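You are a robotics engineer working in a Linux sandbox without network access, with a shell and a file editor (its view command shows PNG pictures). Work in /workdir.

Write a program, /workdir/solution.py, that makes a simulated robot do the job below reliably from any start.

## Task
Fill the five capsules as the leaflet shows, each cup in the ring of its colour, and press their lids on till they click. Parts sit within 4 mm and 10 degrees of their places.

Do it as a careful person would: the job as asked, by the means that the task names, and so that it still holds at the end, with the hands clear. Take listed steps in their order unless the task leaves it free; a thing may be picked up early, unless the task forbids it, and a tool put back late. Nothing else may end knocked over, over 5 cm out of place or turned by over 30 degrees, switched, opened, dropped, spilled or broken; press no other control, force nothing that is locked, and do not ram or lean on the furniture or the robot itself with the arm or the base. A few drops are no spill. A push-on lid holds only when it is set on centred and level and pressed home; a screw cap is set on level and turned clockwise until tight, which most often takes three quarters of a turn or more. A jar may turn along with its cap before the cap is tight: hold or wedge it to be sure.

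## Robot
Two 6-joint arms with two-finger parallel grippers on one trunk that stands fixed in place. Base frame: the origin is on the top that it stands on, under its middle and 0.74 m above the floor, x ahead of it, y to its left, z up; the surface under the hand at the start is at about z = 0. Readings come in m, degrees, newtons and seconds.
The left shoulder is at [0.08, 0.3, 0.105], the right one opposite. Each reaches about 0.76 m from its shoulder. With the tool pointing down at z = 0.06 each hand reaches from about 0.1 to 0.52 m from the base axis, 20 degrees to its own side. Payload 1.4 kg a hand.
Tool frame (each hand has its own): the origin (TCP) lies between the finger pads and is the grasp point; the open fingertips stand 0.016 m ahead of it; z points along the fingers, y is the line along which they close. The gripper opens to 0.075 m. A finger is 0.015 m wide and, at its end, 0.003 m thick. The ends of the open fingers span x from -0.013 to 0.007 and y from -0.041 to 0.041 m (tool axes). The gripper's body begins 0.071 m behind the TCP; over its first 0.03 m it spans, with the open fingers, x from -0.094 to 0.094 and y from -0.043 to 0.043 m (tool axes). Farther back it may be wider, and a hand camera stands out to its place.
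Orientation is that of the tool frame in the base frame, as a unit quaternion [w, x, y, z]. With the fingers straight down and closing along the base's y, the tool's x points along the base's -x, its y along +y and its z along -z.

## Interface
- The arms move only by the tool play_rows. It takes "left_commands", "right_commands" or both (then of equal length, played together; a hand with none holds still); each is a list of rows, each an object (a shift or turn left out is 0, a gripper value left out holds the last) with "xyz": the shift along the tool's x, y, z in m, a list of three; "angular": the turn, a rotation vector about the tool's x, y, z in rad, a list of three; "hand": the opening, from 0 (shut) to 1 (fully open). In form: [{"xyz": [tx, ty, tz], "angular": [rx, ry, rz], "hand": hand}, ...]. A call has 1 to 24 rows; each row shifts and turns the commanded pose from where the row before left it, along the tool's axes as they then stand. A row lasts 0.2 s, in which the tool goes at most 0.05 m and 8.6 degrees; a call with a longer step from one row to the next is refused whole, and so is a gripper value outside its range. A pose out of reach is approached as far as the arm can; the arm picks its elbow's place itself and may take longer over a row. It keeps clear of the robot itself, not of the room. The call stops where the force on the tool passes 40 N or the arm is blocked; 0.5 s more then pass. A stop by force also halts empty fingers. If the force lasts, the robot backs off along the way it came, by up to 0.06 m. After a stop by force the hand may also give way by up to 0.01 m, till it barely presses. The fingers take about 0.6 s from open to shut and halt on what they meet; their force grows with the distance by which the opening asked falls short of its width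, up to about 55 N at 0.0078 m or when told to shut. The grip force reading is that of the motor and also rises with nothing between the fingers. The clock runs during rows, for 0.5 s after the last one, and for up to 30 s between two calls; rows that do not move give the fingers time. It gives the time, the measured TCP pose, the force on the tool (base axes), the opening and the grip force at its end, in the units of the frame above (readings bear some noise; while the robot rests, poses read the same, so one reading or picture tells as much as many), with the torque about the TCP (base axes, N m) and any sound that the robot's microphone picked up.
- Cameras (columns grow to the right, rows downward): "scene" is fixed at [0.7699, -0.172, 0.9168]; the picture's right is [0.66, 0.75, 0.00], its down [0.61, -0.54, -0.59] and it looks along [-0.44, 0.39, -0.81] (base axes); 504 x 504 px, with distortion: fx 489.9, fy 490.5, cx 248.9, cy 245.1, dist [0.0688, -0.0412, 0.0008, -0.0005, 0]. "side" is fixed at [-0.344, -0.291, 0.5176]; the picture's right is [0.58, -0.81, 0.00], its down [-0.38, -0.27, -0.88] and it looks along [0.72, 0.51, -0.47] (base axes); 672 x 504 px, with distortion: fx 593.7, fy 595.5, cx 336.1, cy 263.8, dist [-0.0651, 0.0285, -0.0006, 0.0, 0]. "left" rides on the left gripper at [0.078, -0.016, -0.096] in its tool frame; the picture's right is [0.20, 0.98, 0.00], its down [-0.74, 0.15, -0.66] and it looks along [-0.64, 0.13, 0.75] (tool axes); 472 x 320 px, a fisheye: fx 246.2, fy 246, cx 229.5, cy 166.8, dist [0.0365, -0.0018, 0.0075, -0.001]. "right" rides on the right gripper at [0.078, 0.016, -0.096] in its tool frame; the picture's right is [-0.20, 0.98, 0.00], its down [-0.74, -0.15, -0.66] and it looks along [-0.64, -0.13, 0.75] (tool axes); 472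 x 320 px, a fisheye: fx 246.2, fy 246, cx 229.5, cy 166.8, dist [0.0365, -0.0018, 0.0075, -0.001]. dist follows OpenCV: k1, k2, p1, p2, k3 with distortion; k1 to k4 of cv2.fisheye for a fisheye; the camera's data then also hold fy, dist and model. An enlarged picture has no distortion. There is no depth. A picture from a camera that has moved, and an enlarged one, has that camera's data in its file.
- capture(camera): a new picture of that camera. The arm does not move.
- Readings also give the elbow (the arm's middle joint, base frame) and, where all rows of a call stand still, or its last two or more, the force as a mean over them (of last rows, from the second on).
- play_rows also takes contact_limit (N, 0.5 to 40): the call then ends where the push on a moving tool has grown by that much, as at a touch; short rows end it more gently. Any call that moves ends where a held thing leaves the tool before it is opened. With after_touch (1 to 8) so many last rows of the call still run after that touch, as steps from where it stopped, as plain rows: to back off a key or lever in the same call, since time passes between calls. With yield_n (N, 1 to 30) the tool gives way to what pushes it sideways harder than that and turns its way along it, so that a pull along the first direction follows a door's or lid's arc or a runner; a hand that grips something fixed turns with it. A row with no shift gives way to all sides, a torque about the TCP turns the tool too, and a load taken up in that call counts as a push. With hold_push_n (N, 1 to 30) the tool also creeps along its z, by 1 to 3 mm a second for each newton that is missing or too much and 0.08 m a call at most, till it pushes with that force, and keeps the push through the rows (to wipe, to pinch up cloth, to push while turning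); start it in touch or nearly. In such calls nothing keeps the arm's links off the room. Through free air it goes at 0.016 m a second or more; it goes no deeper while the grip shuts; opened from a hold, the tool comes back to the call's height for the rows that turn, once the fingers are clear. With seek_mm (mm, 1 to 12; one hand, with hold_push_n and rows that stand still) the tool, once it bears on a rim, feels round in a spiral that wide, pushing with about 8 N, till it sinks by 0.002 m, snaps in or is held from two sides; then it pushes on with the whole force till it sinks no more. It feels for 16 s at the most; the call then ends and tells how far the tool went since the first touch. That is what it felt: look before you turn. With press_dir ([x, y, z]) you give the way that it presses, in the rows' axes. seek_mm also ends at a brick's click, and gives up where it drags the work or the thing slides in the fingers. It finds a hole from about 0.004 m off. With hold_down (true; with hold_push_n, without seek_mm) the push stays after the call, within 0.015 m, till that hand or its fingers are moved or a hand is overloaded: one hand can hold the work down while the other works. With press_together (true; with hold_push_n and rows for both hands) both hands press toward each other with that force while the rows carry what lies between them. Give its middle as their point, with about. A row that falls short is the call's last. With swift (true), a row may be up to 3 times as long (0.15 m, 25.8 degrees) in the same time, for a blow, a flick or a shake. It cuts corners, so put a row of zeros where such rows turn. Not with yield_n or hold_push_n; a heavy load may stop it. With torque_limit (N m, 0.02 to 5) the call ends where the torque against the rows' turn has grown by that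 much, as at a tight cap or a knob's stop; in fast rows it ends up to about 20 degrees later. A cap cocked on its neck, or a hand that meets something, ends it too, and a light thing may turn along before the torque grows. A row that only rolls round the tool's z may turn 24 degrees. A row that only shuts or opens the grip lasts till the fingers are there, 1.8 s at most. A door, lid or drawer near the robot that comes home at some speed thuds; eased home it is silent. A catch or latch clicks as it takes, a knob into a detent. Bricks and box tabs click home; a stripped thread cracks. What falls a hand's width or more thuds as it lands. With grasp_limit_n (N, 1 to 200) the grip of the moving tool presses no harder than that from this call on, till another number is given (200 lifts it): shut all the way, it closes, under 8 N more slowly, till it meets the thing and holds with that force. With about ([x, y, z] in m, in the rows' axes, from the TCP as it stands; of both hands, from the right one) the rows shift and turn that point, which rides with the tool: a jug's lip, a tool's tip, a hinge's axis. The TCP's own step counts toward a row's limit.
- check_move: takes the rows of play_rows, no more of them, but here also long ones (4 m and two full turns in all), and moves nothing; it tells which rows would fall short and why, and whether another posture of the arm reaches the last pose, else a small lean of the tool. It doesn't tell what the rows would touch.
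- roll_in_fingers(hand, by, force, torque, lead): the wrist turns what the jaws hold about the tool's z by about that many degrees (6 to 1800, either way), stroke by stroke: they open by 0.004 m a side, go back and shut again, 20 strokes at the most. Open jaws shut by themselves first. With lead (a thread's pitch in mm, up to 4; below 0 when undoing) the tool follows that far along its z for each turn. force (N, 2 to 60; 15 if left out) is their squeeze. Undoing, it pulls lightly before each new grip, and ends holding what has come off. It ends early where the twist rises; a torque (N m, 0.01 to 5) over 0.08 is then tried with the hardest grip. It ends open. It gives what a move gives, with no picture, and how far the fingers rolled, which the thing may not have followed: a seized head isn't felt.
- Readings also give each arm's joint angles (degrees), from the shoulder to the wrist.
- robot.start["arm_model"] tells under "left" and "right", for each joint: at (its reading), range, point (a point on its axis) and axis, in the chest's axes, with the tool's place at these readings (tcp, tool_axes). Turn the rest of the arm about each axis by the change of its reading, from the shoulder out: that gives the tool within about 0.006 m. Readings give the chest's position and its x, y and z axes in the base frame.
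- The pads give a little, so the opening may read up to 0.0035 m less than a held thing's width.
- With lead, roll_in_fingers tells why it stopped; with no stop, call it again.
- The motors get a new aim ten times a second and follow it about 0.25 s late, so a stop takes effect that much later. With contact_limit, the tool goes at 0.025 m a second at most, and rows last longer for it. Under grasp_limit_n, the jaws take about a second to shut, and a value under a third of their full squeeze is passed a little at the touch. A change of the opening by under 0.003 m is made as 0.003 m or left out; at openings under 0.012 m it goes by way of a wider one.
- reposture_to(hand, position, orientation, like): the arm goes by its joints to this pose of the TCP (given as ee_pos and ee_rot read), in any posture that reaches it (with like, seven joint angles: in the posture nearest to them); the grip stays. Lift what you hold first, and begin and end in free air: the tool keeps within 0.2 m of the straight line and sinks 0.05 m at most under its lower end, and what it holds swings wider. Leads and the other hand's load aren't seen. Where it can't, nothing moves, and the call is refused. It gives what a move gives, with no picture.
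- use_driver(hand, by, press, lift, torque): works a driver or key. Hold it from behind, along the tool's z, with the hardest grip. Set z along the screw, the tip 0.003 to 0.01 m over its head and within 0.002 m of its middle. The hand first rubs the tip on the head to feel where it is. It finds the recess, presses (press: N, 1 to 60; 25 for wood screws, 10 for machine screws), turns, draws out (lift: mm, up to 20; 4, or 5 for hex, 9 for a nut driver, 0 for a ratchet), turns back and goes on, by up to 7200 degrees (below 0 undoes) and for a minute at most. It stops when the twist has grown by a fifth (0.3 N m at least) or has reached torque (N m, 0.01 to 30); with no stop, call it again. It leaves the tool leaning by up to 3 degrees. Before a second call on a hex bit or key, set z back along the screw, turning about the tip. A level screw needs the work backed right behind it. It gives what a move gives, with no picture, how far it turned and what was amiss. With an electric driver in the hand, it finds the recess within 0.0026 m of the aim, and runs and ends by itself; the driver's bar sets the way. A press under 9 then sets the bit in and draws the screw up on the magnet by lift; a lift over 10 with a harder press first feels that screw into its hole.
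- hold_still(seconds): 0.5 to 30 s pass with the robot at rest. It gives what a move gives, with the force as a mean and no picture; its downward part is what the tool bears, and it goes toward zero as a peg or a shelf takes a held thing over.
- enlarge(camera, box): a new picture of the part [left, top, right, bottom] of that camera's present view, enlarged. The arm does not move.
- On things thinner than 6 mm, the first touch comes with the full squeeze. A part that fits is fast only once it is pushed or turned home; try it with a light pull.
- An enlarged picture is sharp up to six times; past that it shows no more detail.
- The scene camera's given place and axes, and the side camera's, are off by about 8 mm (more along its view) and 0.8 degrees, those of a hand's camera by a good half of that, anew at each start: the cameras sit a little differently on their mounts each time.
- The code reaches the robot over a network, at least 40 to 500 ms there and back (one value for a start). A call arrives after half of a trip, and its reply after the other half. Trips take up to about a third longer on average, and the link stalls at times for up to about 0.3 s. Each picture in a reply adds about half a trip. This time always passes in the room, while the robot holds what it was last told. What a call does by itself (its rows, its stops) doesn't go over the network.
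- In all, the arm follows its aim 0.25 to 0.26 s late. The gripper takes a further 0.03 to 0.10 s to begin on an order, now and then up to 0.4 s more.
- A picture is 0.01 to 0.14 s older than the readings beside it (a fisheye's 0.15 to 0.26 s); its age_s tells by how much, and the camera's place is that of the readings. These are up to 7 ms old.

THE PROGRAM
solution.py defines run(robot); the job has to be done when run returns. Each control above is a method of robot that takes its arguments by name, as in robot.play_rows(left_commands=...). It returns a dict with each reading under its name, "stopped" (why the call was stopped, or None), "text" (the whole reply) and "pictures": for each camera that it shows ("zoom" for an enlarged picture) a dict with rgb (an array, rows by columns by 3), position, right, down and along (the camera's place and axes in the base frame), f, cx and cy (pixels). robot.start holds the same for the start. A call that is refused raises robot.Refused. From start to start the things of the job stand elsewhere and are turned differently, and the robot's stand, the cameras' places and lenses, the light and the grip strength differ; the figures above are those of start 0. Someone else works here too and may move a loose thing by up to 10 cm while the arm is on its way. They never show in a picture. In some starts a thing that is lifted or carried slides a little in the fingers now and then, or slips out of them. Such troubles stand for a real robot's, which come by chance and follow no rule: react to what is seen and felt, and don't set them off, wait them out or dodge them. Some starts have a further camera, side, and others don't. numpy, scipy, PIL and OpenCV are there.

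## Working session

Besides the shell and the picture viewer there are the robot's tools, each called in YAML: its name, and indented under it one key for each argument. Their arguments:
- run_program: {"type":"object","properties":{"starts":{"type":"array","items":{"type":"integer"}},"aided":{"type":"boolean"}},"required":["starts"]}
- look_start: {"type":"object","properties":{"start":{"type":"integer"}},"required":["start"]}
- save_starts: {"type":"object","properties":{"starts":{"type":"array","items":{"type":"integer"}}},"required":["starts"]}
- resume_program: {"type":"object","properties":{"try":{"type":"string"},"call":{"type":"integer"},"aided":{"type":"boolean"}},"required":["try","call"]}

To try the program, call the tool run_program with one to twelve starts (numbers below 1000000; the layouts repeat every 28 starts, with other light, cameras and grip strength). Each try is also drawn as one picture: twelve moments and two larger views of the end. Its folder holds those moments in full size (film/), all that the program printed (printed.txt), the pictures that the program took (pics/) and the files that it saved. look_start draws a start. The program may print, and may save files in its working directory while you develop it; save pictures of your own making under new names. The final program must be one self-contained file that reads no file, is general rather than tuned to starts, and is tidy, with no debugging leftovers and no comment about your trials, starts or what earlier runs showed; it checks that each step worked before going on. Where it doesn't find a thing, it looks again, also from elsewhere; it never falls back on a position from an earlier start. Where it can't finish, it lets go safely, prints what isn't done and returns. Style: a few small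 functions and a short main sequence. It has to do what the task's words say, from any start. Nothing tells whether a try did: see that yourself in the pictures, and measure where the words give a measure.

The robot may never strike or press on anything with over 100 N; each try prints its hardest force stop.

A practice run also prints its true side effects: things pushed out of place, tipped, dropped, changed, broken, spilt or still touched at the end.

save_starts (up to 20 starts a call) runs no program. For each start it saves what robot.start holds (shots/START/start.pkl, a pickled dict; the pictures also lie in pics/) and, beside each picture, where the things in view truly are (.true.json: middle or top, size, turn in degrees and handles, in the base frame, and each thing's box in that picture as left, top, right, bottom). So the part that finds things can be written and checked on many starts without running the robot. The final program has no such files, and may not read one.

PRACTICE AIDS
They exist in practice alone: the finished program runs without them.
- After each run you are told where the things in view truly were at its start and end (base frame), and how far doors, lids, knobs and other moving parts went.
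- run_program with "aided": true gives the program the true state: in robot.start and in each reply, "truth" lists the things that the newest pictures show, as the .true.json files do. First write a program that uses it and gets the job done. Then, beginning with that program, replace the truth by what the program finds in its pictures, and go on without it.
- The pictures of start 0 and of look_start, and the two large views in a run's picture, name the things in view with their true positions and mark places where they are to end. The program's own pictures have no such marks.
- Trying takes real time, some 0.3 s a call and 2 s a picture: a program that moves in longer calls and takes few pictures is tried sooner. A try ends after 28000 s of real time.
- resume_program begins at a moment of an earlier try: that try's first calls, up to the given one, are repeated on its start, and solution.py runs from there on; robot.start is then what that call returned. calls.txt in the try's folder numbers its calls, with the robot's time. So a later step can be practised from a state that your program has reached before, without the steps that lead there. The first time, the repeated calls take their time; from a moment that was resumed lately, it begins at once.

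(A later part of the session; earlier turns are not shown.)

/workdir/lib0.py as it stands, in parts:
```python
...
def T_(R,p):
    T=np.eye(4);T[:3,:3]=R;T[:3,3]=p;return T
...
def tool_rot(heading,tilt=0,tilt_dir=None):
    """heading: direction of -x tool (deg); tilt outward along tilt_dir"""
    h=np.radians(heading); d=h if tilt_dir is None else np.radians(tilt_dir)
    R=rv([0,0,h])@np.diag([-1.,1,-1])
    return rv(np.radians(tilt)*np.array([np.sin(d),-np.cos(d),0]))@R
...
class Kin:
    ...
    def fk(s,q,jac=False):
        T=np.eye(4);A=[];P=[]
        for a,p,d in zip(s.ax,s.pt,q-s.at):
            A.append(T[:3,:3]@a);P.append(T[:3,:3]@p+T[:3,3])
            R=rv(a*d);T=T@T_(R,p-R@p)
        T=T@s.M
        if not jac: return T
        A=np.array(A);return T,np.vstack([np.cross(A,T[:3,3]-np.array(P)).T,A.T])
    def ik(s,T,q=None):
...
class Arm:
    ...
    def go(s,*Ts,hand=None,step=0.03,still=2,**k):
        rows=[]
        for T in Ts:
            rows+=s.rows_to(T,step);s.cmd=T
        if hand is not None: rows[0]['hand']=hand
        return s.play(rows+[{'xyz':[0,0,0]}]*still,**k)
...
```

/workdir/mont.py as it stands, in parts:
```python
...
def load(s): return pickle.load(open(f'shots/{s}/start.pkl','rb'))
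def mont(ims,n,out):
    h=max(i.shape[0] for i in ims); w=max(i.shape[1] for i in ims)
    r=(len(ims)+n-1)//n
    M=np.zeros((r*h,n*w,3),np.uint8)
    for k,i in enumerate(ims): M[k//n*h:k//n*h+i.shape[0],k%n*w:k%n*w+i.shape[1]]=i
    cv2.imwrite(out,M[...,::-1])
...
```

```bash
cd /workdir; cat vis0.py; cat shapefit.py
```

```text
import numpy as np, cv2
from scipy.ndimage import map_coordinates
from lib0 import rv,logr,T_
HUES={'red':(-4.5,13,.45),'orange':(14,28,.72),'yellow':(38,57,.5),'green':(62,150,.25),'blue':(218,256,.3),'purple':(258,305,.42),'pink':(-42,-4.5,.25),'wood':(18,38,.22)}
class Pic:
    def __init__(s,shot,white):
        s.rgb=shot['rgb']
        s.img=cv2.GaussianBlur(s.rgb.astype(np.float32),(0,0),0.8)/white/255
        h,sat,v=cv2.split(cv2.cvtColor(s.img,cv2.COLOR_RGB2HSV))
        s.mask={n:(((h-a)%360<b-a)&(sat>c)&(v>.04)).astype(np.float32) for n,(a,b,c) in HUES.items()}
        s.mask['white']=((sat<.25)&(v>.24)).astype(np.float32)
        s.mask['dark']=((sat<.45)&(v<.3)).astype(np.float32)
        s.f=shot['f'];s.c=np.array([shot['cx'],shot['cy']])
        R=np.array([shot['right'],shot['down'],shot['along']]).T
        s.read=T_(rv(logr(R)),shot['position']);s.pose=s.read.copy()
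    def cam(s,P): return (P-s.pose[:3,3])@s.pose[:3,:3]
    def project(s,P):
        X=s.cam(P);return X[...,:2]/np.maximum(X[...,2:],1e-3)*s.f+s.c
def lathe(profile,n=40,at=(0,0,0),sq=1):
    a=np.arange(n)*2*np.pi/n
    return np.vstack([np.c_[r*np.cos(a),sq*r*np.sin(a),np.full(n,z)] for r,z in profile])/1000+np.array(at)/1000
def tf(T,P): return P@T[:3,:3].T+T[:3,3]
def inside(poly,uv,margin=0):
    e=np.roll(poly,-1,0)-poly;n=np.c_[e[:,1],-e[:,0]]/(np.linalg.norm(e,axis=1)[:,None]+1e-9)
    return ((uv@n.T-(poly*n).sum(1)).max(1))<margin
def hull(pic,P,step=5):
    """returns idx a,b,frac of samples, normals, polygon"""
    uv=pic.project(P);i=cv2.convexHull(uv.astype(np.float32),returnPoints=False)[:,0];j=np.roll(i,-1)
    e=uv[j]-uv[i];L=np.linalg.norm(e,axis=1)+1e-9;c=np.r_[0,np.cumsum(L)]
    t=np.arange(step/2,c[-1],max(step,c[-1]/150));k=np.searchsorted(c,t)-1
    return i[k],j[k],((t-c[k])/L[k])[:,None],np.c_[e[k,1],-e[k,0]]/L[k,None],uv[i]
def sample(img,xy):
    return cv2.remap(img,xy[...,0].astype(np.float32),xy[...,1].astype(np.float32),cv2.INTER_LINEAR,borderMode=cv2.BORDER_REPLICATE)
def edges(pic,uv,n,colour,kind,reach,scale=0):
    band=int(round(2*0.0015*scale)) if kind=='shell' else 0
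    t=np.arange(-2*reach-6-band,2*reach+7)/2
    xy=uv[:,None]+t[None,:,None]*n[:,None]
    side=np.c_[-n[:,1],n[:,0]][:,None]
    I=sum(sample(pic.img,xy+k*side) for k in(-1.2,0,1.2))/3;m=sample(pic.mask[colour],xy)
    d=(I[:,8:-4]-I[:,4:-8])/(0.06+0.5*(I[:,8:-4]+I[:,4:-8]).mean(2,keepdims=True))
    N=4*reach+1
    if kind=='mouth': g=np.maximum(-d.mean(2),0)*1.7;score=g*m[:,:N]
    else:
        G=np.linalg.norm(d,axis=2);g=G[:,band:]
        score=(g+(0.5*G[:,:N] if band else 0))*m[:,:N]*(1-m[:,-N:]*(0.5 if band else 1))
    k=np.argmax(score,1);r=np.arange(len(k));k1=np.clip(k,1,N-2)
    if band:
        for _ in range(2): k1=np.clip(k1+(g[r,k1+1]>g[r,k1])*1-(g[r,k1-1]>g[r,k1]),1,N-2)
    a,b,c=g[r,k1-1],g[r,k1],g[r,k1+1]
    ok=(b>=a)&(b>=c)&(b>0.1)&(score[r,k]>0.1)
    return k1/2-reach+0.25*(a-c)/np.minimum(a-2*b+c,-1e-6),ok
def box(size,at,r=1.0):
    s=np.array([(x,y,z) for x in(-1,1) for y in(-1,1) for z in(-1,1)])
    e=np.array([(1,0,0),(0,1,0),(0,0,1),(.707,.707,0),(.707,0,.707),(0,.707,.707),(.577,.577,.577)])
    return ((s[:,None]*(np.array(size)/2-r+r*e)).reshape(-1,3)+at)/1000
def ball(r,at): return lathe([(r*np.sin(a),-r*np.cos(a)) for a in np.linspace(0,np.pi,14)],24,at)
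import pickle,json,sys
from vis0 import *
from lib0 import read_pose,Kin
from scipy.optimize import least_squares
from scipy.sparse import lil_matrix
np.set_printoptions(precision=2,suppress=True,linewidth=170)
P0=dict(ro=28.5,ri=25.2,rz0=21,rz1=35,rzi=33.5,px=68,py0=-30,py1=30,
  cR=24,cs=23,cn=22,cnz=28,ct=21,ci=20,cz0=11,
  lR0=23.5,lz0=0.5,lR1=22.8,lz1=11,lR2=20,lz2=18,lR3=13,lz3=23,lz4=24.5,bR=12,bz=11.5)
P0.update(lR0=24.3,lR1=24.3,lz1=12,lR2=21.3,lz2=19.5,lR3=13.3,lz3=24.2,lz4=26,ro=28.4,ri=24.5,rz0=22.7,py1=32,ci=18.8,cn=21.5,ct=20.5,cs=24,cz0=13,
 dw=18,dh=18,dr=1.5,kl=25,kw=12.5,kz0=3,kz1=10,kx=0,kcl=13,kcw=11,kz2=16,kcx=-2,uR0=8.5,uR1=11.5,uz1=7,uR2=7,uz2=11.5,ux=0,usq=.79,uh=5.75,uhx=4.6,uhz=17,si=6.5,so=13.6,sh=15,sy=0)
def shapes(p):
    rings={'green':(-p['px'],p['py1']),'pink':(0,p['py1']),'blue':(p['px'],p['py1']),'red':(-p['px']/2,p['py0']),'yellow':(p['px']/2,p['py0'])}
    S={}
    S['capsule holder']=[(c,'out',lathe([(p['ro'],p['rz0']),(p['ro'],p['rz1'])],at=(*xy,0))) for c,xy in rings.items()]+[(c,'hole',lathe([(p['ri'],z)],at=(*xy,0))) for c,xy in rings.items() for z in(p['rz0'],p['rzi'])]
    for c in rings:
        S[c+' capsule cup']=[(c,'out',lathe([(14,0),(19,2),(22.5,6),(p['cR'],p['cz0']),(p['cR'],p['cs'])])),(c,'out',lathe([(p['cn'],p['cs']),(p['cn'],p['cnz']),(p['ct'],29)])),(c,'mouth',lathe([(p['ci'],29)]))]
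    from scipy.interpolate import CubicSpline
    pr=np.array([(p['lR1'],p['lz1']),(p['lR2'],p['lz2']),(p['lR3'],p['lz3']),(0,p['lz4'])])
    dome=CubicSpline([0,.7,1.5,2.8],pr)(np.linspace(0,2.8,12))
    S['clear capsule lid']=[('white','out',lathe([(p['lR0'],p['lz0']),*dome]))]
    S['bouncy ball']=[('orange','out',lathe([(p['bR']*np.sin(a),p['bz']-p['bR']*np.cos(a)) for a in np.linspace(0,np.pi,20)]))]
    S['toy die']=[('white','out',box([p['dw'],p['dw'],p['dh']],(0,0,p['dh']/2),p['dr']))]
    S['toy car']=[('red','out',box([p['kl'],p['kw'],p['kz1']-p['kz0']],(p['kx'],0,(p['kz1']+p['kz0'])/2))),('red','out',box([p['kcl'],p['kcw'],p['kz2']-8],(p['kcx'],0,(p['kz2']+8)/2)))]
    S['toy duck']=[('yellow','out',lathe([(p['uR0'],0),(p['uR1'],p['uz1']),(p['uR2'],p['uz2'])],20,(p['ux'],0,0),p['usq'])),('yellow','out',ball(p['uh'],(p['uhx'],0,p['uhz'])))]
    S['star eraser']=[('purple','out',np.array([(r*np.cos(np.radians(90+72*k+a)),r*np.sin(np.radians(90+72*k+a))+p['sy'],z) for r,a in((0,0),(p['si'],-36),(p['so'],0),(p['si'],36)) for z in(0,p['sh'])])/1000) for k in range(5)]
    return S
# exact layout in board frame
Hc=np.array([0.368,0.1412]);Ry=rv([0,0,np.radians(-135)])
def truth(s):
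    T=json.load(open(f'shots/{s}/pics/000_scene.true.json'))['things']
    return [(t['name'],T_(Ry,[*t['centre'][:2],0.006])) for t in T]
def contour(pic,bodies,S,skip=()):
    items=[]
    for bi,(nm,T) in enumerate(bodies):
        for pi,(c,kind,P) in enumerate(S.get(nm,[])):
            W=tf(T,P);X=pic.cam(W)
            if X[:,2].min()<0.03: continue
            i,j,fr,n,poly=hull(pic,W)
            if poly.max(0).min()<0 or poly.min(0).max()>472: continue
            items.append(dict(bi=bi,pi=pi,c=c,kind=kind,i=i,j=j,fr=fr,n=n if kind=='out' else -n,poly=poly,W=W[i]*(1-fr)+W[j]*fr,dist=np.linalg.norm(X.mean(0)),nm=nm))
    for a in items:
        uv=pic.project(a['W']);ok=(uv.min(1)>6)&(uv.max(1)<465)
        for b in items:
            if b is a: continue
            same=a['bi']==b['bi'] and a['c']==b['c']
            if same:
                if a['kind']=='out' and b['kind']=='out': ok&=~inside(b['poly'],uv,0.5)
                if a['kind']=='hole' and b['kind']=='hole': ok&=inside(b['poly'],uv,-0.5)
            elif b['kind']=='out' and b['dist']<a['dist']+0.01: ok&=~inside(b['poly'],uv,3)
        if 'cup' in a['nm']: ok&=a['W'][:,2]>0.006+0.0105
        ok&=sample(pic.fing,uv[None])[0]<0.5
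        for k in('i','j','fr','n','W'):a[k]=a[k][ok]
    return [a for a in items if len(a['W'])]
def fingers(pic):
    m=cv2.morphologyEx((pic.mask['dark']).astype(np.uint8),cv2.MORPH_OPEN,np.ones((5,5)))
    n,l,st,_=cv2.connectedComponentsWithStats(m);M=np.isin(l,[k for k in range(1,n) if st[k,4]>1500 and (st[k,1]+st[k,3]>465 or st[k,0]<3)])
    return cv2.dilate(M.astype(np.float32),np.ones((11,11)))
def coarse(pic,bodies,S):
    for it in range(2):
        acc=0
        for c in ('red','yellow','green','blue','pink','white','orange'):
            M=np.zeros((472,472),np.float32)
            for a in contour(pic,bodies,S):
                if a['c']==c and a['kind']=='out': cv2.fillConvexPoly(M,a['poly'].astype(np.int32),1)
            for a in contour(pic,bodies,S):
                if a['c']==c and a['kind']=='hole': cv2.fillConvexPoly(M,a['poly'].astype(np.int32),0)
            M=cv2.resize(M,(118,118),interpolation=cv2.INTER_AREA);M=M-cv2.GaussianBlur(M,(0,0),4)
            I=cv2.copyMakeBorder(cv2.resize(pic.mask[c],(118,118),interpolation=cv2.INTER_AREA),35,35,35,35,0)
            acc=acc+cv2.matchTemplate(I,M,cv2.TM_CCORR)
        y,x=np.unravel_index(acc.argmax(),acc.shape);d=(np.array([x,y])-35)*4
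        u0=(np.array([236,200])-pic.c)/pic.f;a=np.r_[u0,1];b=np.r_[u0+d/pic.f,1];a/=np.linalg.norm(a);b/=np.linalg.norm(b)
        pic.pose[:3,:3]=pic.pose[:3,:3]@rv(np.cross(b,a))
def match(pic,bodies,S,reach):
    out=[]
    for a in contour(pic,bodies,S):
        if a['kind']=='mouth' and reach>6: continue
        uv=pic.project(a['W']);t,ok=edges(pic,uv,a['n'],a['c'],'shell' if 'lid' in a['nm'] else a['kind'],reach,pic.f/a['dist'])
        a['uv']=uv+t[:,None]*a['n']
        for k in('i','j','fr','n','W','uv'):a[k]=a[k][ok]
        if ok.any(): out.append(a)
    return out
def track(pic,bodies,S,reaches=(30,30,20,20,12,12,6,6,3,3,3)):
    for reach in reaches:
        M=match(pic,bodies,S,reach)
        if not M: return None
        W,n,uv=(np.vstack([a[k] for a in M]) for k in('W','n','uv'))
        for _ in range(3):
            X=pic.cam(W);r=((pic.project(W)-uv)*n).sum(1)
            g=pic.f/X[:,2:]*np.c_[n,-(n*X[:,:2]).sum(1)/X[:,2]]
            Jm=-np.c_[g,np.cross(X,g)];w=1/(1+(r/(reach/4))**2)
            d=-np.linalg.solve(Jm.T@(Jm*w[:,None])+np.diag([1e4]*3+[1e3]*3),Jm.T@(w*r))
            pic.pose=pic.pose@T_(rv(d[3:]),d[:3])
    return np.median(np.abs(r)),len(r)
def draw(pic,bodies,S,z=1):
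    I=cv2.resize((255*(pic.rgb/255.)**.7).astype(np.uint8),None,fx=z,fy=z,interpolation=cv2.INTER_CUBIC)
    for a in contour(pic,bodies,S):
        for u in pic.project(a['W']): cv2.circle(I,tuple(((u+.5)*z-.5).round().astype(int)),1,(0,255,255),-1)
    return I
def load(run,s,tags):
    L=pickle.load(open(f'runs/{run}_start{s}/log.pkl','rb'))
    f=[p for t,p,r in (L if run!='006' else pickle.load(open(f'runs/005_start{s}/log.pkl','rb'))) if t=='f'][0]
    w=np.median(f['rgb'][:150].reshape(-1,3),0);w=(w/w.mean()).astype(np.float32)
    out=[]
    for t,p,r in L:
        if t in tags:
            pic=Pic(p,w);pic.fing=fingers(pic);pic.r=r;pic.tag=t;pic.s=s;out.append(pic)
    return out
if __name__=='__main__':
    S=shapes(P0);from mont import mont
    pics=[];ims=[]
    for run,s,tags in [('005',21,'w'),('006',21,'w')]+[('007',s,'w') for s in (1,7,9,13,14,19,22)]:
        B=truth(1)
        for pic in load(run,s,tags):
            coarse(pic,B,S);q=track(pic,B,S)
            D=np.linalg.inv(pic.read)@pic.pose
            print(run,s,q,D[:3,3]*1000,np.degrees(logr(D[:3,:3])))
            pic.q=q;pics.append(pic)
            if s==13: ims.append(draw(pic,B,S))
    mont(ims,3,'v/a.png');pickle.dump([(p.pose,p.q) for p in pics],open('poses.pkl','wb'))
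```

```bash
cd /workdir; cat ba.py; cat fingfit.py; cat m1.py; cat mont.py
```

```text
from shapefit import *
import shapefit
Hc=np.array([0.3678,0.1413,0.006])
def layout():
    def at(x,y): return T_(Ry,Hc+Ry@np.array([x,y,0])/1000)
    B=[('capsule holder',at(0,0)),('pink capsule cup',at(-343,38)),('clear capsule lid',at(343,38)),('bouncy ball',at(-281,38)),('toy duck',at(-219,38)),('toy car',at(-157,38)),('toy die',at(157,38)),('star eraser',at(219,38))]
    for i,c in enumerate(('red','yellow','green','blue')):
        B+=[(c+' capsule cup',at(-157-62*i,-38)),('clear capsule lid',at(157+62*i,-38))]
    return B
def ba(pics,B,p,keys,shapes,reach):
    S=shapes(p);Ms=[match(pic,B,S,reach) for pic in pics];n=len(keys)
    Ss=[shapes({**p,k:p[k]+0.01}) for k in keys]
    H=np.zeros((n,n));g=np.zeros(n);st=[];allr=[]
    for pic,M in zip(pics,Ms):
        if not M: st.append((np.zeros((6,6)),np.zeros((6,n)),np.zeros(6)));continue
        def pts(S): return np.vstack([tf(B[a['bi']][1],S[a['nm']][a['pi']][2][a['i']]*(1-a['fr'])+S[a['nm']][a['pi']][2][a['j']]*a['fr']) for a in M])
        W,nn,uv=(np.vstack([a[k] for a in M]) for k in('W','n','uv'))
        X=pic.cam(W);u0=pic.project(W);r=((u0-uv)*nn).sum(1);allr.append(r)
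        gg=pic.f/X[:,2:]*np.c_[nn,-(nn*X[:,:2]).sum(1)/X[:,2]];Jc=-np.c_[gg,np.cross(X,gg)]
        Js=np.array([((pic.project(pts(s))-u0)*nn).sum(1)/0.01 for s in Ss]).T
        w=1/(1+(r/(reach/4))**2)
        Hc_=np.linalg.inv(Jc.T@(Jc*w[:,None])+np.diag([1e4]*3+[1e3]*3)*(1 if pic.f<1000 else 1e9));C=Jc.T@(Js*w[:,None]);gc=Jc.T@(w*r)
        H+=Js.T@(Js*w[:,None])-C.T@Hc_@C;g+=Js.T@(w*r)-C.T@Hc_@gc;st.append((Hc_,C,gc))
    d=-np.linalg.solve(H+np.eye(n)*20,g)
    for pic,(Hc_,C,gc) in zip(pics,st):
        e=-Hc_@(gc+C@d);pic.pose=pic.pose@T_(rv(e[3:]),e[:3])
    for pic in pics:
        if pic.f>1000: pic.pose=pic.last.pose.copy()
    for k,x in zip(keys,d):p[k]+=x
    return np.median(np.abs(np.concatenate(allr)))
def getpics(B,S):
    pics=[]
    for run,s,tags in [('005',21,'wn'),('006',21,'wn')]+[('007',s,'w') for s in (7,9,13,14,19,22)]:
        for k,pic in enumerate(load(run,s,tags)):
            if run=='006' and pic.r['left_ee_pos'][0]<0.3: continue
            if pic.tag=='w': coarse(pic,B,S);q=track(pic,B,S);last=pic
            else: pic.last=last;pic.pose=last.pose.copy();q=track(pic,B,S,(4,3,3)) if pic.f<1000 else (0,0)
            if q and q[1]>90 or pic.f>1000: pics.append(pic)
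    return pics
if __name__=='__main__':
    B=layout();p=dict(P0);pics=getpics(B,shapes(p))
    keys=[k for k in p if k not in('rz1','lz0','cn','ct')]
    for reach in (6,6,4,4,3,3,3,3,3,3):
        e=ba(pics,B,p,keys,shapes,reach)
    print(e,{k:round(float(v),2) for k,v in p.items()})
    from mont import mont
    mont([draw(x,B,shapes(p),1) for x in [x for x in pics if x.f>1000]+[x for x in pics if x.s==21 and x.tag=='n' and x.r['left_ee_pos'][0]<.3][1:4]],3,'v/a.png')
    pickle.dump((p,[(x.s,x.tag,x.read,x.pose,x.r) for x in pics]),open('poses.pkl','wb'))
from shapefit import *
from mont import mont
F0=dict(x1=7,x0=-4,zt=16,t0=1.3,t1=4,h1=15,sl=1.0,y0=0,t2=17,h2=45,gap=0.0)
def finger(p,side,op):
    def lev(h,t): return [(x,side*(op/2+p['y0']+y),p['zt']-h) for x in(p['x1'],p['x0']-p['sl']*h) for y in(0,t)]
    return [np.array(lev(0,p['t0'])+lev(p['h1'],p['t1']))/1000,np.array(lev(p['h1'],p['t1'])+lev(p['h2'],p['t2']))/1000]
D=[]
for run,s in [('005',21)]+[('007',s) for s in (0,1,7,9,13,14,19,22)]:
    for pic in load(run,s,'f'):
        pic.X0=np.linalg.inv(read_pose(pic.r))@pic.read;pic.op=pic.r['left_opening']*1000
        v=pic.img.mean(2);m=(v<0.55*np.median(v[:100])).astype(np.uint8);pic.m=m
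        if pic.op>10: D.append(pic)
X0=np.mean([p.X0 for p in D],0);print(X0.round(5)*1000,[round(p.op,1) for p in D]);X0[:3,:3]=rv(logr(X0[:3,:3]))
starts=sorted({p.s for p in D});keys=['x0','t0','t1','h1','sl','y0','t2']
from scipy.ndimage import distance_transform_edt as edt
for p in D: p.sd=cv2.GaussianBlur((edt(1-p.m)-edt(p.m)).astype(np.float32),(0,0),1.0);p.sd-=0.5*np.sign(p.sd)*np.minimum(1,np.abs(p.sd))
def pts(pic,p,x):
    pic.pose=T_(rv(x[3:]/100)@X0[:3,:3],X0[:3,3]+x[:3]/1000)
    return [finger(p,sd,pic.op) for sd in(-1,1)]
def unpack(x): return {**F0,**dict(zip(keys,x))},dict(zip(starts,x[len(keys):].reshape(-1,6)))
x=np.r_[[F0[k] for k in keys],np.zeros(6*len(starts))]
for it in range(6):
    p,m=unpack(x);sel=[]
    for pic in D:
        for si,F in enumerate(pts(pic,p,m[pic.s])):
            H=[hull(pic,P,3) for P in F]
            for k,(i,j,fr,n,poly) in enumerate(H):
                W=F[k][i]*(1-fr)+F[k][j]*fr;uv=pic.project(W);ok=~inside(H[1-k][4],uv,0.5)&(uv.min(1)>5)&(uv.max(1)<465)&(W[:,2]>-0.012)
                sel.append((pic,si,k,i[ok],j[ok],fr[ok]))
    def res(x):
        p,m=unpack(x);r=[]
        for pic,si,k,i,j,fr in sel:
            P=pts(pic,p,m[pic.s])[si][k];uv=pic.project(P[i]*(1-fr)+P[j]*fr);r.append(map_coordinates(pic.sd.astype(float),uv.T[::-1],order=1,mode='nearest'))
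        return np.r_[np.concatenate(r),np.concatenate([v/[3,3,3,.2,.2,.2] for v in m.values()])]
    o=least_squares(res,x,loss='soft_l1',max_nfev=6,diff_step=None);x=o.x
p,m=unpack(x);print(np.median(np.abs(o.fun)),{k:round(float(v),2) for k,v in p.items()})
for s in m: print(s,m[s])
print(np.mean(list(m.values()),0))
ims=[]
for pic in D[:6]:
    I=pic.rgb.copy()
    for F in pts(pic,p,m[pic.s]):
        for P in F: cv2.polylines(I,[(hull(pic,P)[4]*16).astype(np.int32)],True,(0,255,255),1,cv2.LINE_AA,4)
    ims.append(I)
mont(ims,3,'v/a.png');pickle.dump((X0,m),open('mounts.pkl','wb'))
def run(robot):
    A=Arm(robot);log=[]
    def snap(tag,cam,box):
        r=robot.enlarge(camera=cam,box=[int(round(b)) for b in box]);log.append((tag,r['pictures']['zoom'],{k:v for k,v in A.r.items() if k not in('pictures','text')}))
    def polar(az,r,z,t): return T_(tool_rot(az,t),[.06+r*np.cos(np.radians(az)),.3+r*np.sin(np.radians(az)),z])
    A.go(polar(30,.30,.11,0),still=4)
    snap('f','left',[131,50,331,250]);A.hand(0.4);snap('f','left',[131,50,331,250]);A.hand(1)
    for az in (5,-30,-65):
        A.go(polar(az,.30,.18,0),still=4);snap('s','left',[76,0,396,320])
    for (x,y,z,hd,t) in [(.15,-.05,.10,-60,5),(.26,-.01,.10,-45,15),(.368,.141,.11,-45,10),(.368,.141,.11,-10,0),(.50,.28,.10,-30,15),(.59,.35,.10,0,30)]:
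        A.go(T_(tool_rot(hd,t),[x,y,z]),still=4)
        snap('w','left',[106,0,356,250])
    pickle.dump(log,open('log.pkl','wb'))
import pickle,sys,cv2,numpy as np
def load(s): return pickle.load(open(f'shots/{s}/start.pkl','rb'))
def mont(ims,n,out):
    h=max(i.shape[0] for i in ims); w=max(i.shape[1] for i in ims)
    r=(len(ims)+n-1)//n
    M=np.zeros((r*h,n*w,3),np.uint8)
    for k,i in enumerate(ims): M[k//n*h:k//n*h+i.shape[0],k%n*w:k%n*w+i.shape[1]]=i
    cv2.imwrite(out,M[...,::-1])
if __name__=='__main__':
    cam=sys.argv[1]; ims=[]
    for s in sys.argv[4:]:
        i=load(s)['pictures'][cam]['rgb'].copy(); cv2.putText(i,s,(5,25),0,0.9,(255,0,0),2); ims.append(i)
    mont(ims,int(sys.argv[2]),sys.argv[3])
```

View /workdir/start0/pics/000_scene.png

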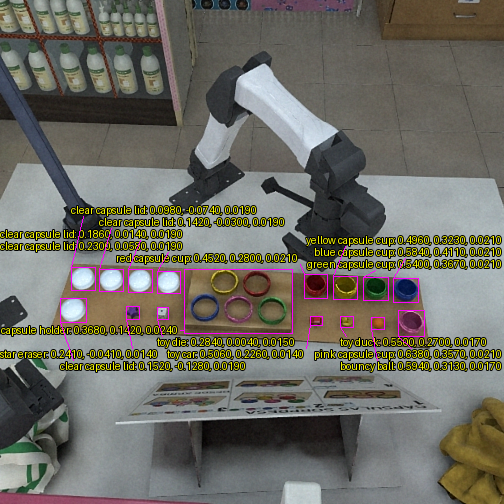

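```bash
cd /workdir; python -c "
import pickle,numpy as np
from mont import mont
L=pickle.load(open('runs/007_start13/log.pkl','rb'))
mont([p['rgb'] for t,p,r in L],4,'v/a.png')
print(L[0][2])
"; cat shots/1/pics/000_scene.true.json | head -c 1500; ls v; cat runs/007_start13/calls.txt
```

```text
{'stopped': None, 'time': 2.7, 'left_ee_pos': [0.3207, 0.449, 0.106], 'left_ee_rot': [-0.012, -0.263, 0.965, -0.007], 'left_contact_force': [2.4, 0.4, 0.6], 'left_mean force': [2.61, 1.63, 0.82], 'left_ft_torque': [-0.04, 0.0, 0.04], 'left_opening': 0.075, 'left_grip_force': 0.1, 'left_joint angles': [-30.1, 17.3, 0.0, 89.1, 75.0, 89.6, 0.4], 'left_elbow': [0.145, 0.349, 0.3571], 'right_ee_pos': [0.3089, -0.293, 0.124], 'right_ee_rot': [0.001, -0.005, 1.0, 0.011], 'right_contact_force': [-0.3, 0.1, 0.1], 'right_mean force': [-0.13, -0.02, 0.17], 'right_ft_torque': [-0.04, -0.02, -0.02], 'right_opening': 0.075, 'right_grip_force': 0.0, 'right_joint angles': [0.8, 4.4, 0.0, 100.3, 75.2, 88.8, 0.3], 'right_elbow': [0.1001, -0.2991, 0.3679], "left joints allow a turn about the tool's z of": [120.0, -120.0], 'chest position': [0.0001, 0.0001, 0.1051], 'chest axes': [[1.0, 0.0, 0.0], [0.0, 1.0, 0.0], [0.0, 0.0, 1.0]]}
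{"time_s": 0.0, "things": [{"name": "capsule holder", "centre": [0.368, 0.141, 0.024], "size": [0.215, 0.135, 0.035], "yaw": -135.0, "tilt": 0, "foot_top_z": [0.006, 0.041], "box": [169, 263, 302, 354]}, {"name": "green capsule cup", "centre": [0.54, 0.367, 0.021], "size": [0.048, 0.048, 0.029], "yaw": -135.0, "tilt": 0, "foot_top_z": [0.006, 0.035], "box": [377, 320, 406, 348]}, {"name": "toy duck", "centre": [0.549, 0.269, 0.017], "size": [0.023, 0.018, 0.022], "yaw": -135.0, "tilt": 0, "foot_top_z": [0.006, 0.028], "box": [337, 352, 352, 366]}, {"name": "pink capsule cup", "centre": [0.637, 0.357, 0.021], "size": [0.048, 0.048, 0.029], "yaw": -135.0, "tilt": 0, "foot_top_z": [0.006, 0.035], "box": [404, 365, 437, 396]}, {"name": "toy die", "centre": [0.284, 0.004, 0.015], "size": [0.018, 0.018, 0.018], "yaw": -135.0, "tilt": 0, "foot_top_z": [0.006, 0.024], "box": [147, 290, 161, 304]}, {"name": "blue capsule cup", "centre": [0.583, 0.411, 0.021], "size": [0.048, 0.048, 0.029], "yaw": -135.0, "tilt": 0, "foot_top_z": [0.006, 0.035], "box": [412, 331, 443, 359]}, {"name": "toy car", "centre": [0.506, 0.226, 0.014], "size": [0.025, 0.015, 0.016], "yaw": -135.0, "tilt": 0, "foot_top_z": [0.006, 0.022], "box": [303, 342, 318, 356]}, {"name": "red capsule cup", "centre": [0.452, 0.279, 0.021], "size": [0.048, 0.048, 0.029], "yaw": -135.0, "tilt": 0, "foot_top_z": [0.006, 0.035], "box": [310, 300, 336, 326]}, {"name": "star eraser", "centre": [0.241, -0.041, 0.014], "size": [0.0a.png
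b.png
c.png
d.png
1 2.7 s play_rows
2 3.2 s enlarge
3 5.3 s play_rows
4 5.7 s enlarge
5 7.7 s play_rows
6 9.5 s play_rows
7 9.9 s enlarge
8 13.3 s play_rows
9 13.7 s enlarge
10 16.9 s play_rows
11 17.4 s enlarge
12 20.2 s play_rows
13 20.6 s enlarge
14 23.2 s play_rows
15 23.6 s enlarge
16 26.9 s play_rows
17 27.3 s enlarge
18 30.4 s play_rows
19 30.8 s enlarge
20 34.1 s play_rows
21 34.5 s enlarge
22 37.3 s play_rows
23 37.9 s enlarge
```

View /workdir/v/a.png

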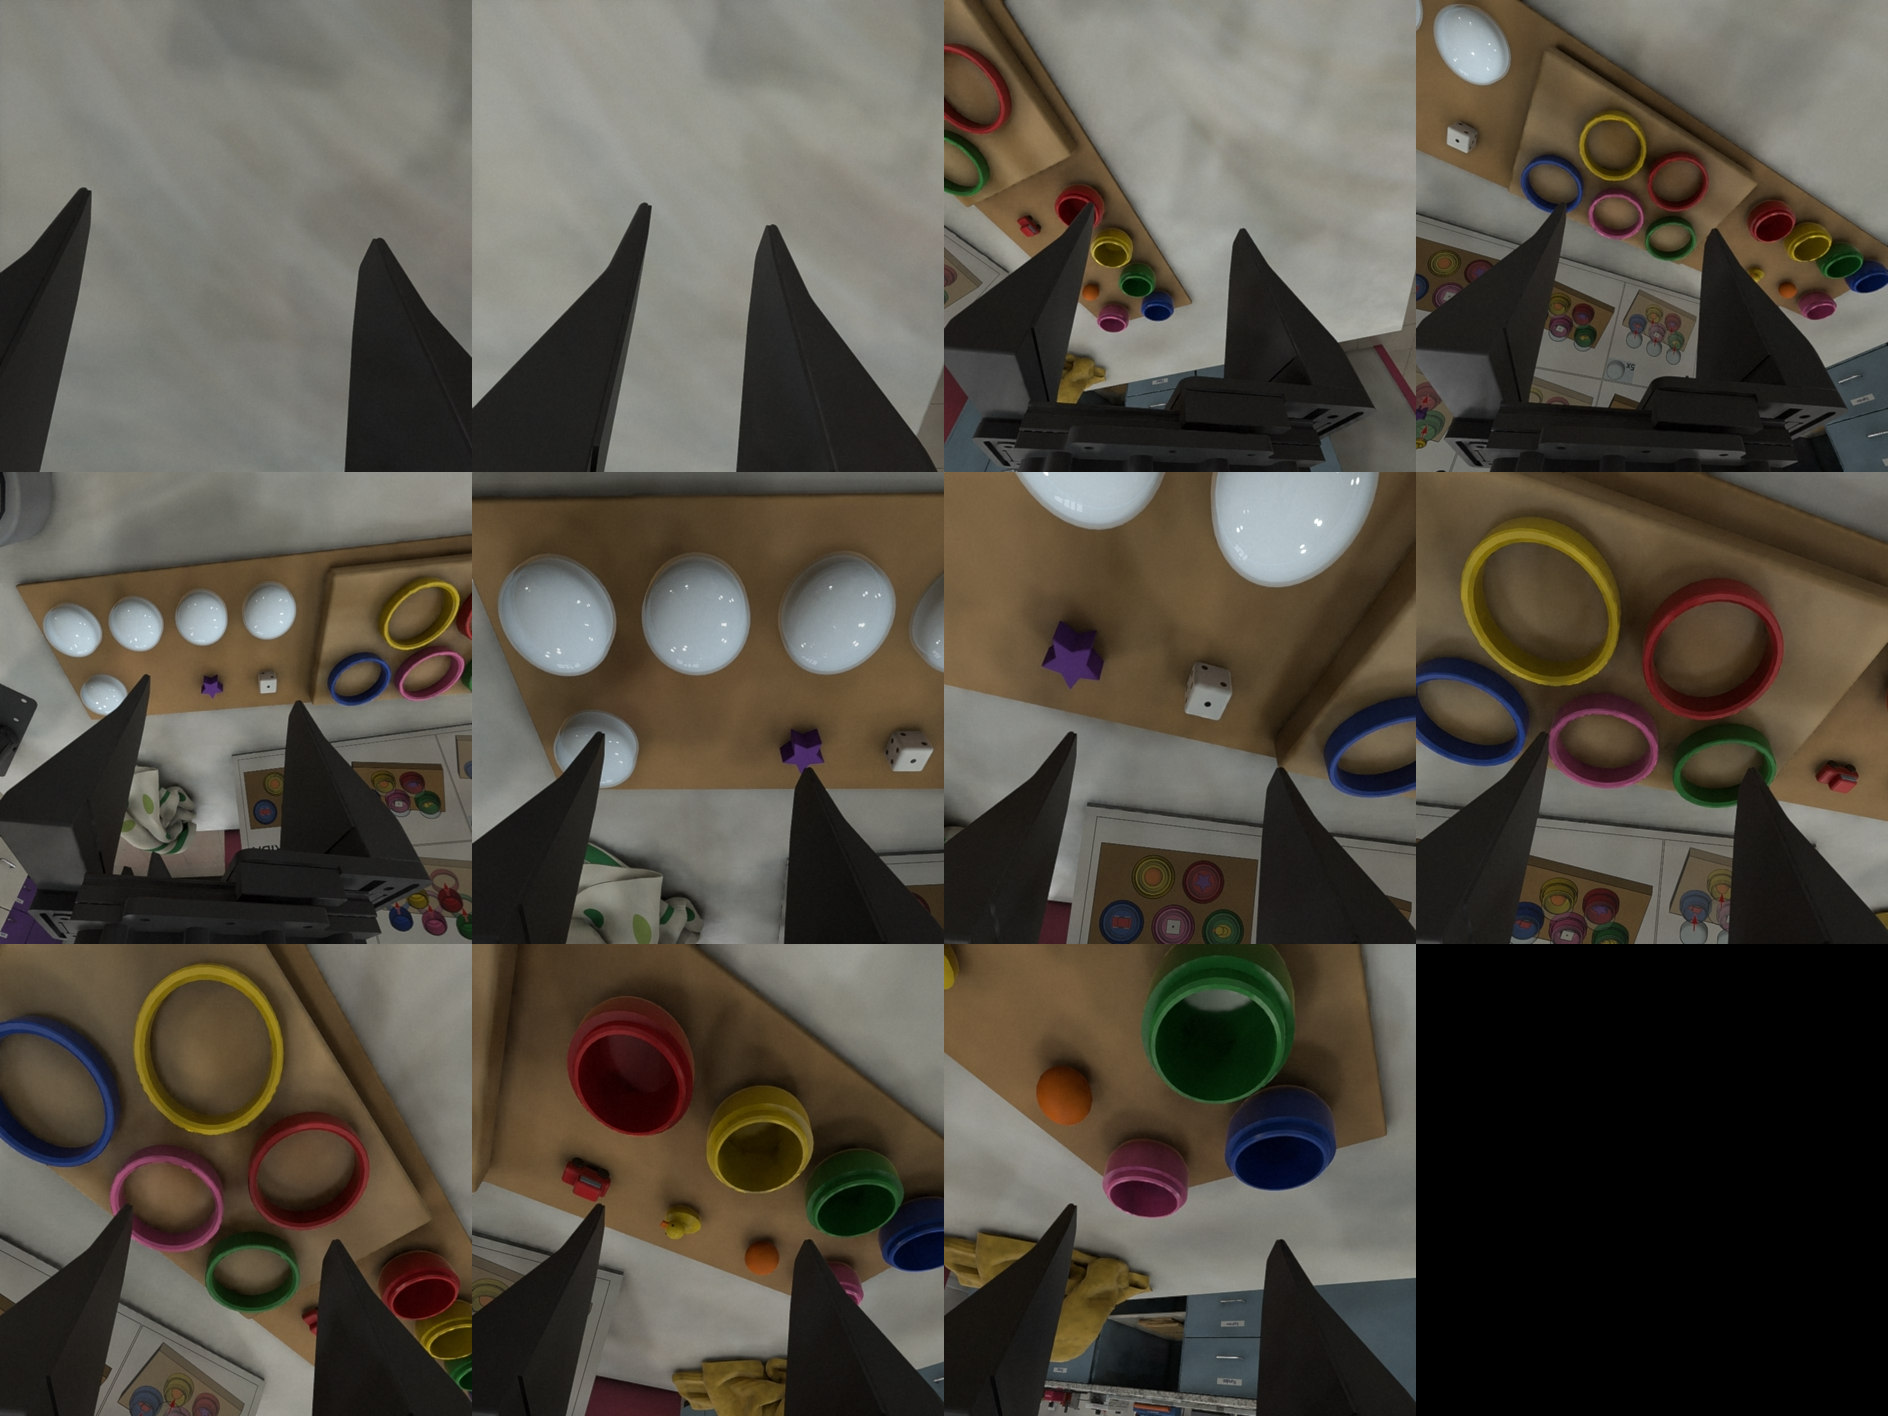

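```bash
cd /workdir; cat > m2.py <<'EOF'
def run(robot):
    import os
    print(os.getcwd(), os.path.exists('/workdir/runs/007_start13/log.pkl'))
    A=Arm(robot);K=Kin(robot.start,'left');log=[]
    T=T_(tool_rot(-27,15),[.35,.16,.12])
    A.go(T,still=4)
    q0,_=K.ik(T)
    def rec(): log.append((K.ik(A.cmd,q0)[0],K.ik(A.pose,q0)[0],{k:v for k,v in A.r.items() if k not in('pictures','text')}))
    rec()
    sc=np.radians([.3,.3,.3,.8,.8,.8])
    for k in (4,5,6,5,4,3,2,1,0,-1,-2,-3,-2,-1,0,1,2,3,4,-4,4):
        A.go(K.fk(q0+k*sc),still=3);rec()
    T=T_(tool_rot(0,25),[.56,.33,.10]);A.go(T,still=4);q0,_=K.ik(T);rec()
    for k in (4,5,3,1,-1,-3,-4,4):
        A.go(K.fk(q0+k*sc),still=3);rec()
    pickle.dump((log,robot.start['arm_model']),open('log.pkl','wb'))
EOF
cat lib0.py m2.py > solution.py
```

```text
(no output)
```

run_program:
  starts: [1,7,13]

```text
start 1: the program ran to its end; ended at 50 s after 31 calls; force stops 0; side effects: none; picture: runs/008_start1/film.png
truly, at the start (base frame, m): capsule holder middle [0.368, 0.141, 0.024], turned -135.0 degrees; green capsule cup middle [0.54, 0.367, 0.021], turned -135.0 degrees; toy duck middle [0.549, 0.269, 0.017], turned -135.0 degrees; pink capsule cup middle [0.637, 0.357, 0.021], turned -135.0 degrees; toy die middle [0.284, 0.004, 0.015], turned -135.0 degrees; blue capsule cup middle [0.583, 0.411, 0.021], turned -135.0 degrees; toy car middle [0.506, 0.226, 0.014], turned -135.0 degrees; red capsule cup middle [0.452, 0.279, 0.021], turned -135.0 degrees; star eraser middle [0.241, -0.041, 0.014], turned -135.0 degrees; yellow capsule cup middle [0.496, 0.323, 0.021], turned -135.0 degrees; bouncy ball middle [0.593, 0.313, 0.017], turned -135.0 degrees; clear capsule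 lid middle [0.152, -0.128, 0.019], turned -135.0 degrees; clear capsule lid middle [0.23, 0.057, 0.019], turned -135.0 degrees; clear capsule lid middle [0.186, 0.013, 0.019], turned -135.0 degrees; clear capsule lid middle [0.142, -0.03, 0.019], turned -135.0 degrees; clear capsule lid middle [0.098, -0.074, 0.019], turned -135.0 degrees
truly, at the end (base frame, m): capsule holder middle [0.368, 0.141, 0.024], turned -135.0 degrees; green capsule cup middle [0.54, 0.367, 0.021], turned -135.0 degrees; toy duck middle [0.549, 0.269, 0.017], turned -135.0 degrees; pink capsule cup middle [0.637, 0.357, 0.021], turned -135.0 degrees; toy die middle [0.284, 0.004, 0.015], turned -135.0 degrees; blue capsule cup middle [0.583, 0.411, 0.021], turned -135.0 degrees; toy car middle [0.506, 0.226, 0.014], turned -135.0 degrees; red capsule cup middle [0.452, 0.279, 0.021], turned -135.0 degrees; star eraser middle [0.241, -0.041, 0.014], turned -135.0 degrees; yellow capsule cup middle [0.496, 0.323, 0.021], turned -135.0 degrees; bouncy ball middle [0.593, 0.313, 0.017], turned -135.0 degrees; clear capsule lid middle [0.152, -0.128, 0.019], turned -135.0 degrees; clear capsule lid middle [0.23, 0.057, 0.019], turned -135.0 degrees; clear capsule lid middle [0.186, 0.013, 0.019], turned -135.0 degrees; clear capsule lid middle [0.142, -0.03, 0.019], turned -135.0 degrees; clear capsule lid middle [0.098, -0.074, 0.019], turned -135.0 degrees
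/workdir/runs/008_start1 True

start 7: the program ran to its end; ended at 50 s after 31 calls; force stops 0; side effects: none; picture: runs/008_start7/film.png
truly, at the start (base frame, m): capsule holder middle [0.368, 0.141, 0.024], turned -135.0 degrees; green capsule cup middle [0.54, 0.367, 0.021], turned -135.0 degrees; toy duck middle [0.549, 0.269, 0.017], turned -135.0 degrees; pink capsule cup middle [0.637, 0.357, 0.021], turned -135.0 degrees; toy die middle [0.284, 0.004, 0.015], turned -135.0 degrees; blue capsule cup middle [0.583, 0.411, 0.021], turned -135.0 degrees; toy car middle [0.506, 0.226, 0.014], turned -135.0 degrees; red capsule cup middle [0.452, 0.279, 0.021], turned -135.0 degrees; star eraser middle [0.241, -0.041, 0.014], turned -135.0 degrees; yellow capsule cup middle [0.496, 0.323, 0.021], turned -135.0 degrees; bouncy ball middle [0.593, 0.313, 0.017], turned -135.0 degrees; clear capsule lid middle [0.152, -0.128, 0.019], turned -135.0 degrees; clear capsule lid middle [0.23, 0.057, 0.019], turned -135.0 degrees; clear capsule lid middle [0.186, 0.013, 0.019], turned -135.0 degrees; clear capsule lid middle [0.142, -0.03, 0.019], turned -135.0 degrees; clear capsule lid middle [0.098, -0.074, 0.019], turned -135.0 degrees
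truly, at the end (base frame, m): capsule holder middle [0.368, 0.141, 0.024], turned -135.0 degrees; green capsule cup middle [0.54, 0.367, 0.021], turned -135.0 degrees; toy duck middle [0.549, 0.269, 0.017], turned -135.0 degrees; pink capsule cup middle [0.637, 0.357, 0.021], turned -135.0 degrees; toy die middle [0.284, 0.004, 0.015], turned -135.0 degrees; blue capsule cup middle [0.583, 0.411, 0.021], turned -135.0 degrees; toy car middle [0.506, 0.226, 0.014], turned -135.0 degrees; red capsule cup middle [0.452, 0.279, 0.021], turned -135.0 degrees; star eraser middle [0.241, -0.041, 0.014], turned -135.0 degrees; yellow capsule cup middle [0.496, 0.323, 0.021], turned -135.0 degrees; bouncy ball middle [0.593, 0.313, 0.017], turned -135.0 degrees; clear capsule lid middle [0.152, -0.128, 0.019], turned -135.0 degrees; clear capsule lid middle [0.23, 0.057, 0.019], turned -135.0 degrees; clear capsule lid middle [0.186, 0.013, 0.019], turned -135.0 degrees; clear capsule lid middle [0.142, -0.03, 0.019], turned -135.0 degrees; clear capsule lid middle [0.098, -0.074, 0.019], turned -135.0 degrees
/workdir/runs/008_start7 True

start 13: the program ran to its end; ended at 57 s after 31 calls; force stops 0; side effects: none; picture: runs/008_start13/film.png
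truly, at the start (base frame, m): capsule holder middle [0.368, 0.141, 0.024], turned -135.0 degrees; green capsule cup middle [0.54, 0.367, 0.021], turned -135.0 degrees; toy duck middle [0.549, 0.269, 0.017], turned -135.0 degrees; pink capsule cup middle [0.637, 0.357, 0.021], turned -135.0 degrees; toy die middle [0.284, 0.004, 0.015], turned -135.0 degrees; blue capsule cup middle [0.583, 0.411, 0.021], turned -135.0 degrees; toy car middle [0.506, 0.226, 0.014], turned -135.0 degrees; red capsule cup middle [0.452, 0.279, 0.021], turned -135.0 degrees; star eraser middle [0.241, -0.041, 0.014], turned -135.0 degrees; yellow capsule cup middle [0.496, 0.323, 0.021], turned -135.0 degrees; bouncy ball middle [0.593, 0.313, 0.017], turned -135.0 degrees; clear capsule lid middle [0.152, -0.128, 0.019], turned -135.0 degrees; clear capsule lid middle [0.23, 0.057, 0.019], turned -135.0 degrees; clear capsule lid middle [0.186, 0.013, 0.019], turned -135.0 degrees; clear capsule lid middle [0.142, -0.03, 0.019], turned -135.0 degrees; clear capsule lid middle [0.098, -0.074, 0.019], turned -135.0 degrees
truly, at the end (base frame, m): capsule holder middle [0.368, 0.141, 0.024], turned -135.0 degrees; green capsule cup middle [0.54, 0.367, 0.021], turned -135.0 degrees; toy duck middle [0.549, 0.269, 0.017], turned -135.0 degrees; pink capsule cup middle [0.637, 0.357, 0.021], turned -135.0 degrees; toy die middle [0.284, 0.004, 0.015], turned -135.0 degrees; blue capsule cup middle [0.583, 0.411, 0.021], turned -135.0 degrees; toy car middle [0.506, 0.226, 0.014], turned -135.0 degrees; red capsule cup middle [0.452, 0.279, 0.021], turned -135.0 degrees; star eraser middle [0.241, -0.041, 0.014], turned -135.0 degrees; yellow capsule cup middle [0.496, 0.323, 0.021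], turned -135.0 degrees; bouncy ball middle [0.593, 0.313, 0.017], turned -135.0 degrees; clear capsule lid middle [0.152, -0.128, 0.019], turned -135.0 degrees; clear capsule lid middle [0.23, 0.057, 0.019], turned -135.0 degrees; clear capsule lid middle [0.186, 0.013, 0.019], turned -135.0 degrees; clear capsule lid middle [0.142, -0.03, 0.019], turned -135.0 degrees; clear capsule lid middle [0.098, -0.074, 0.019], turned -135.0 degrees
/workdir/runs/008_start13 True
```

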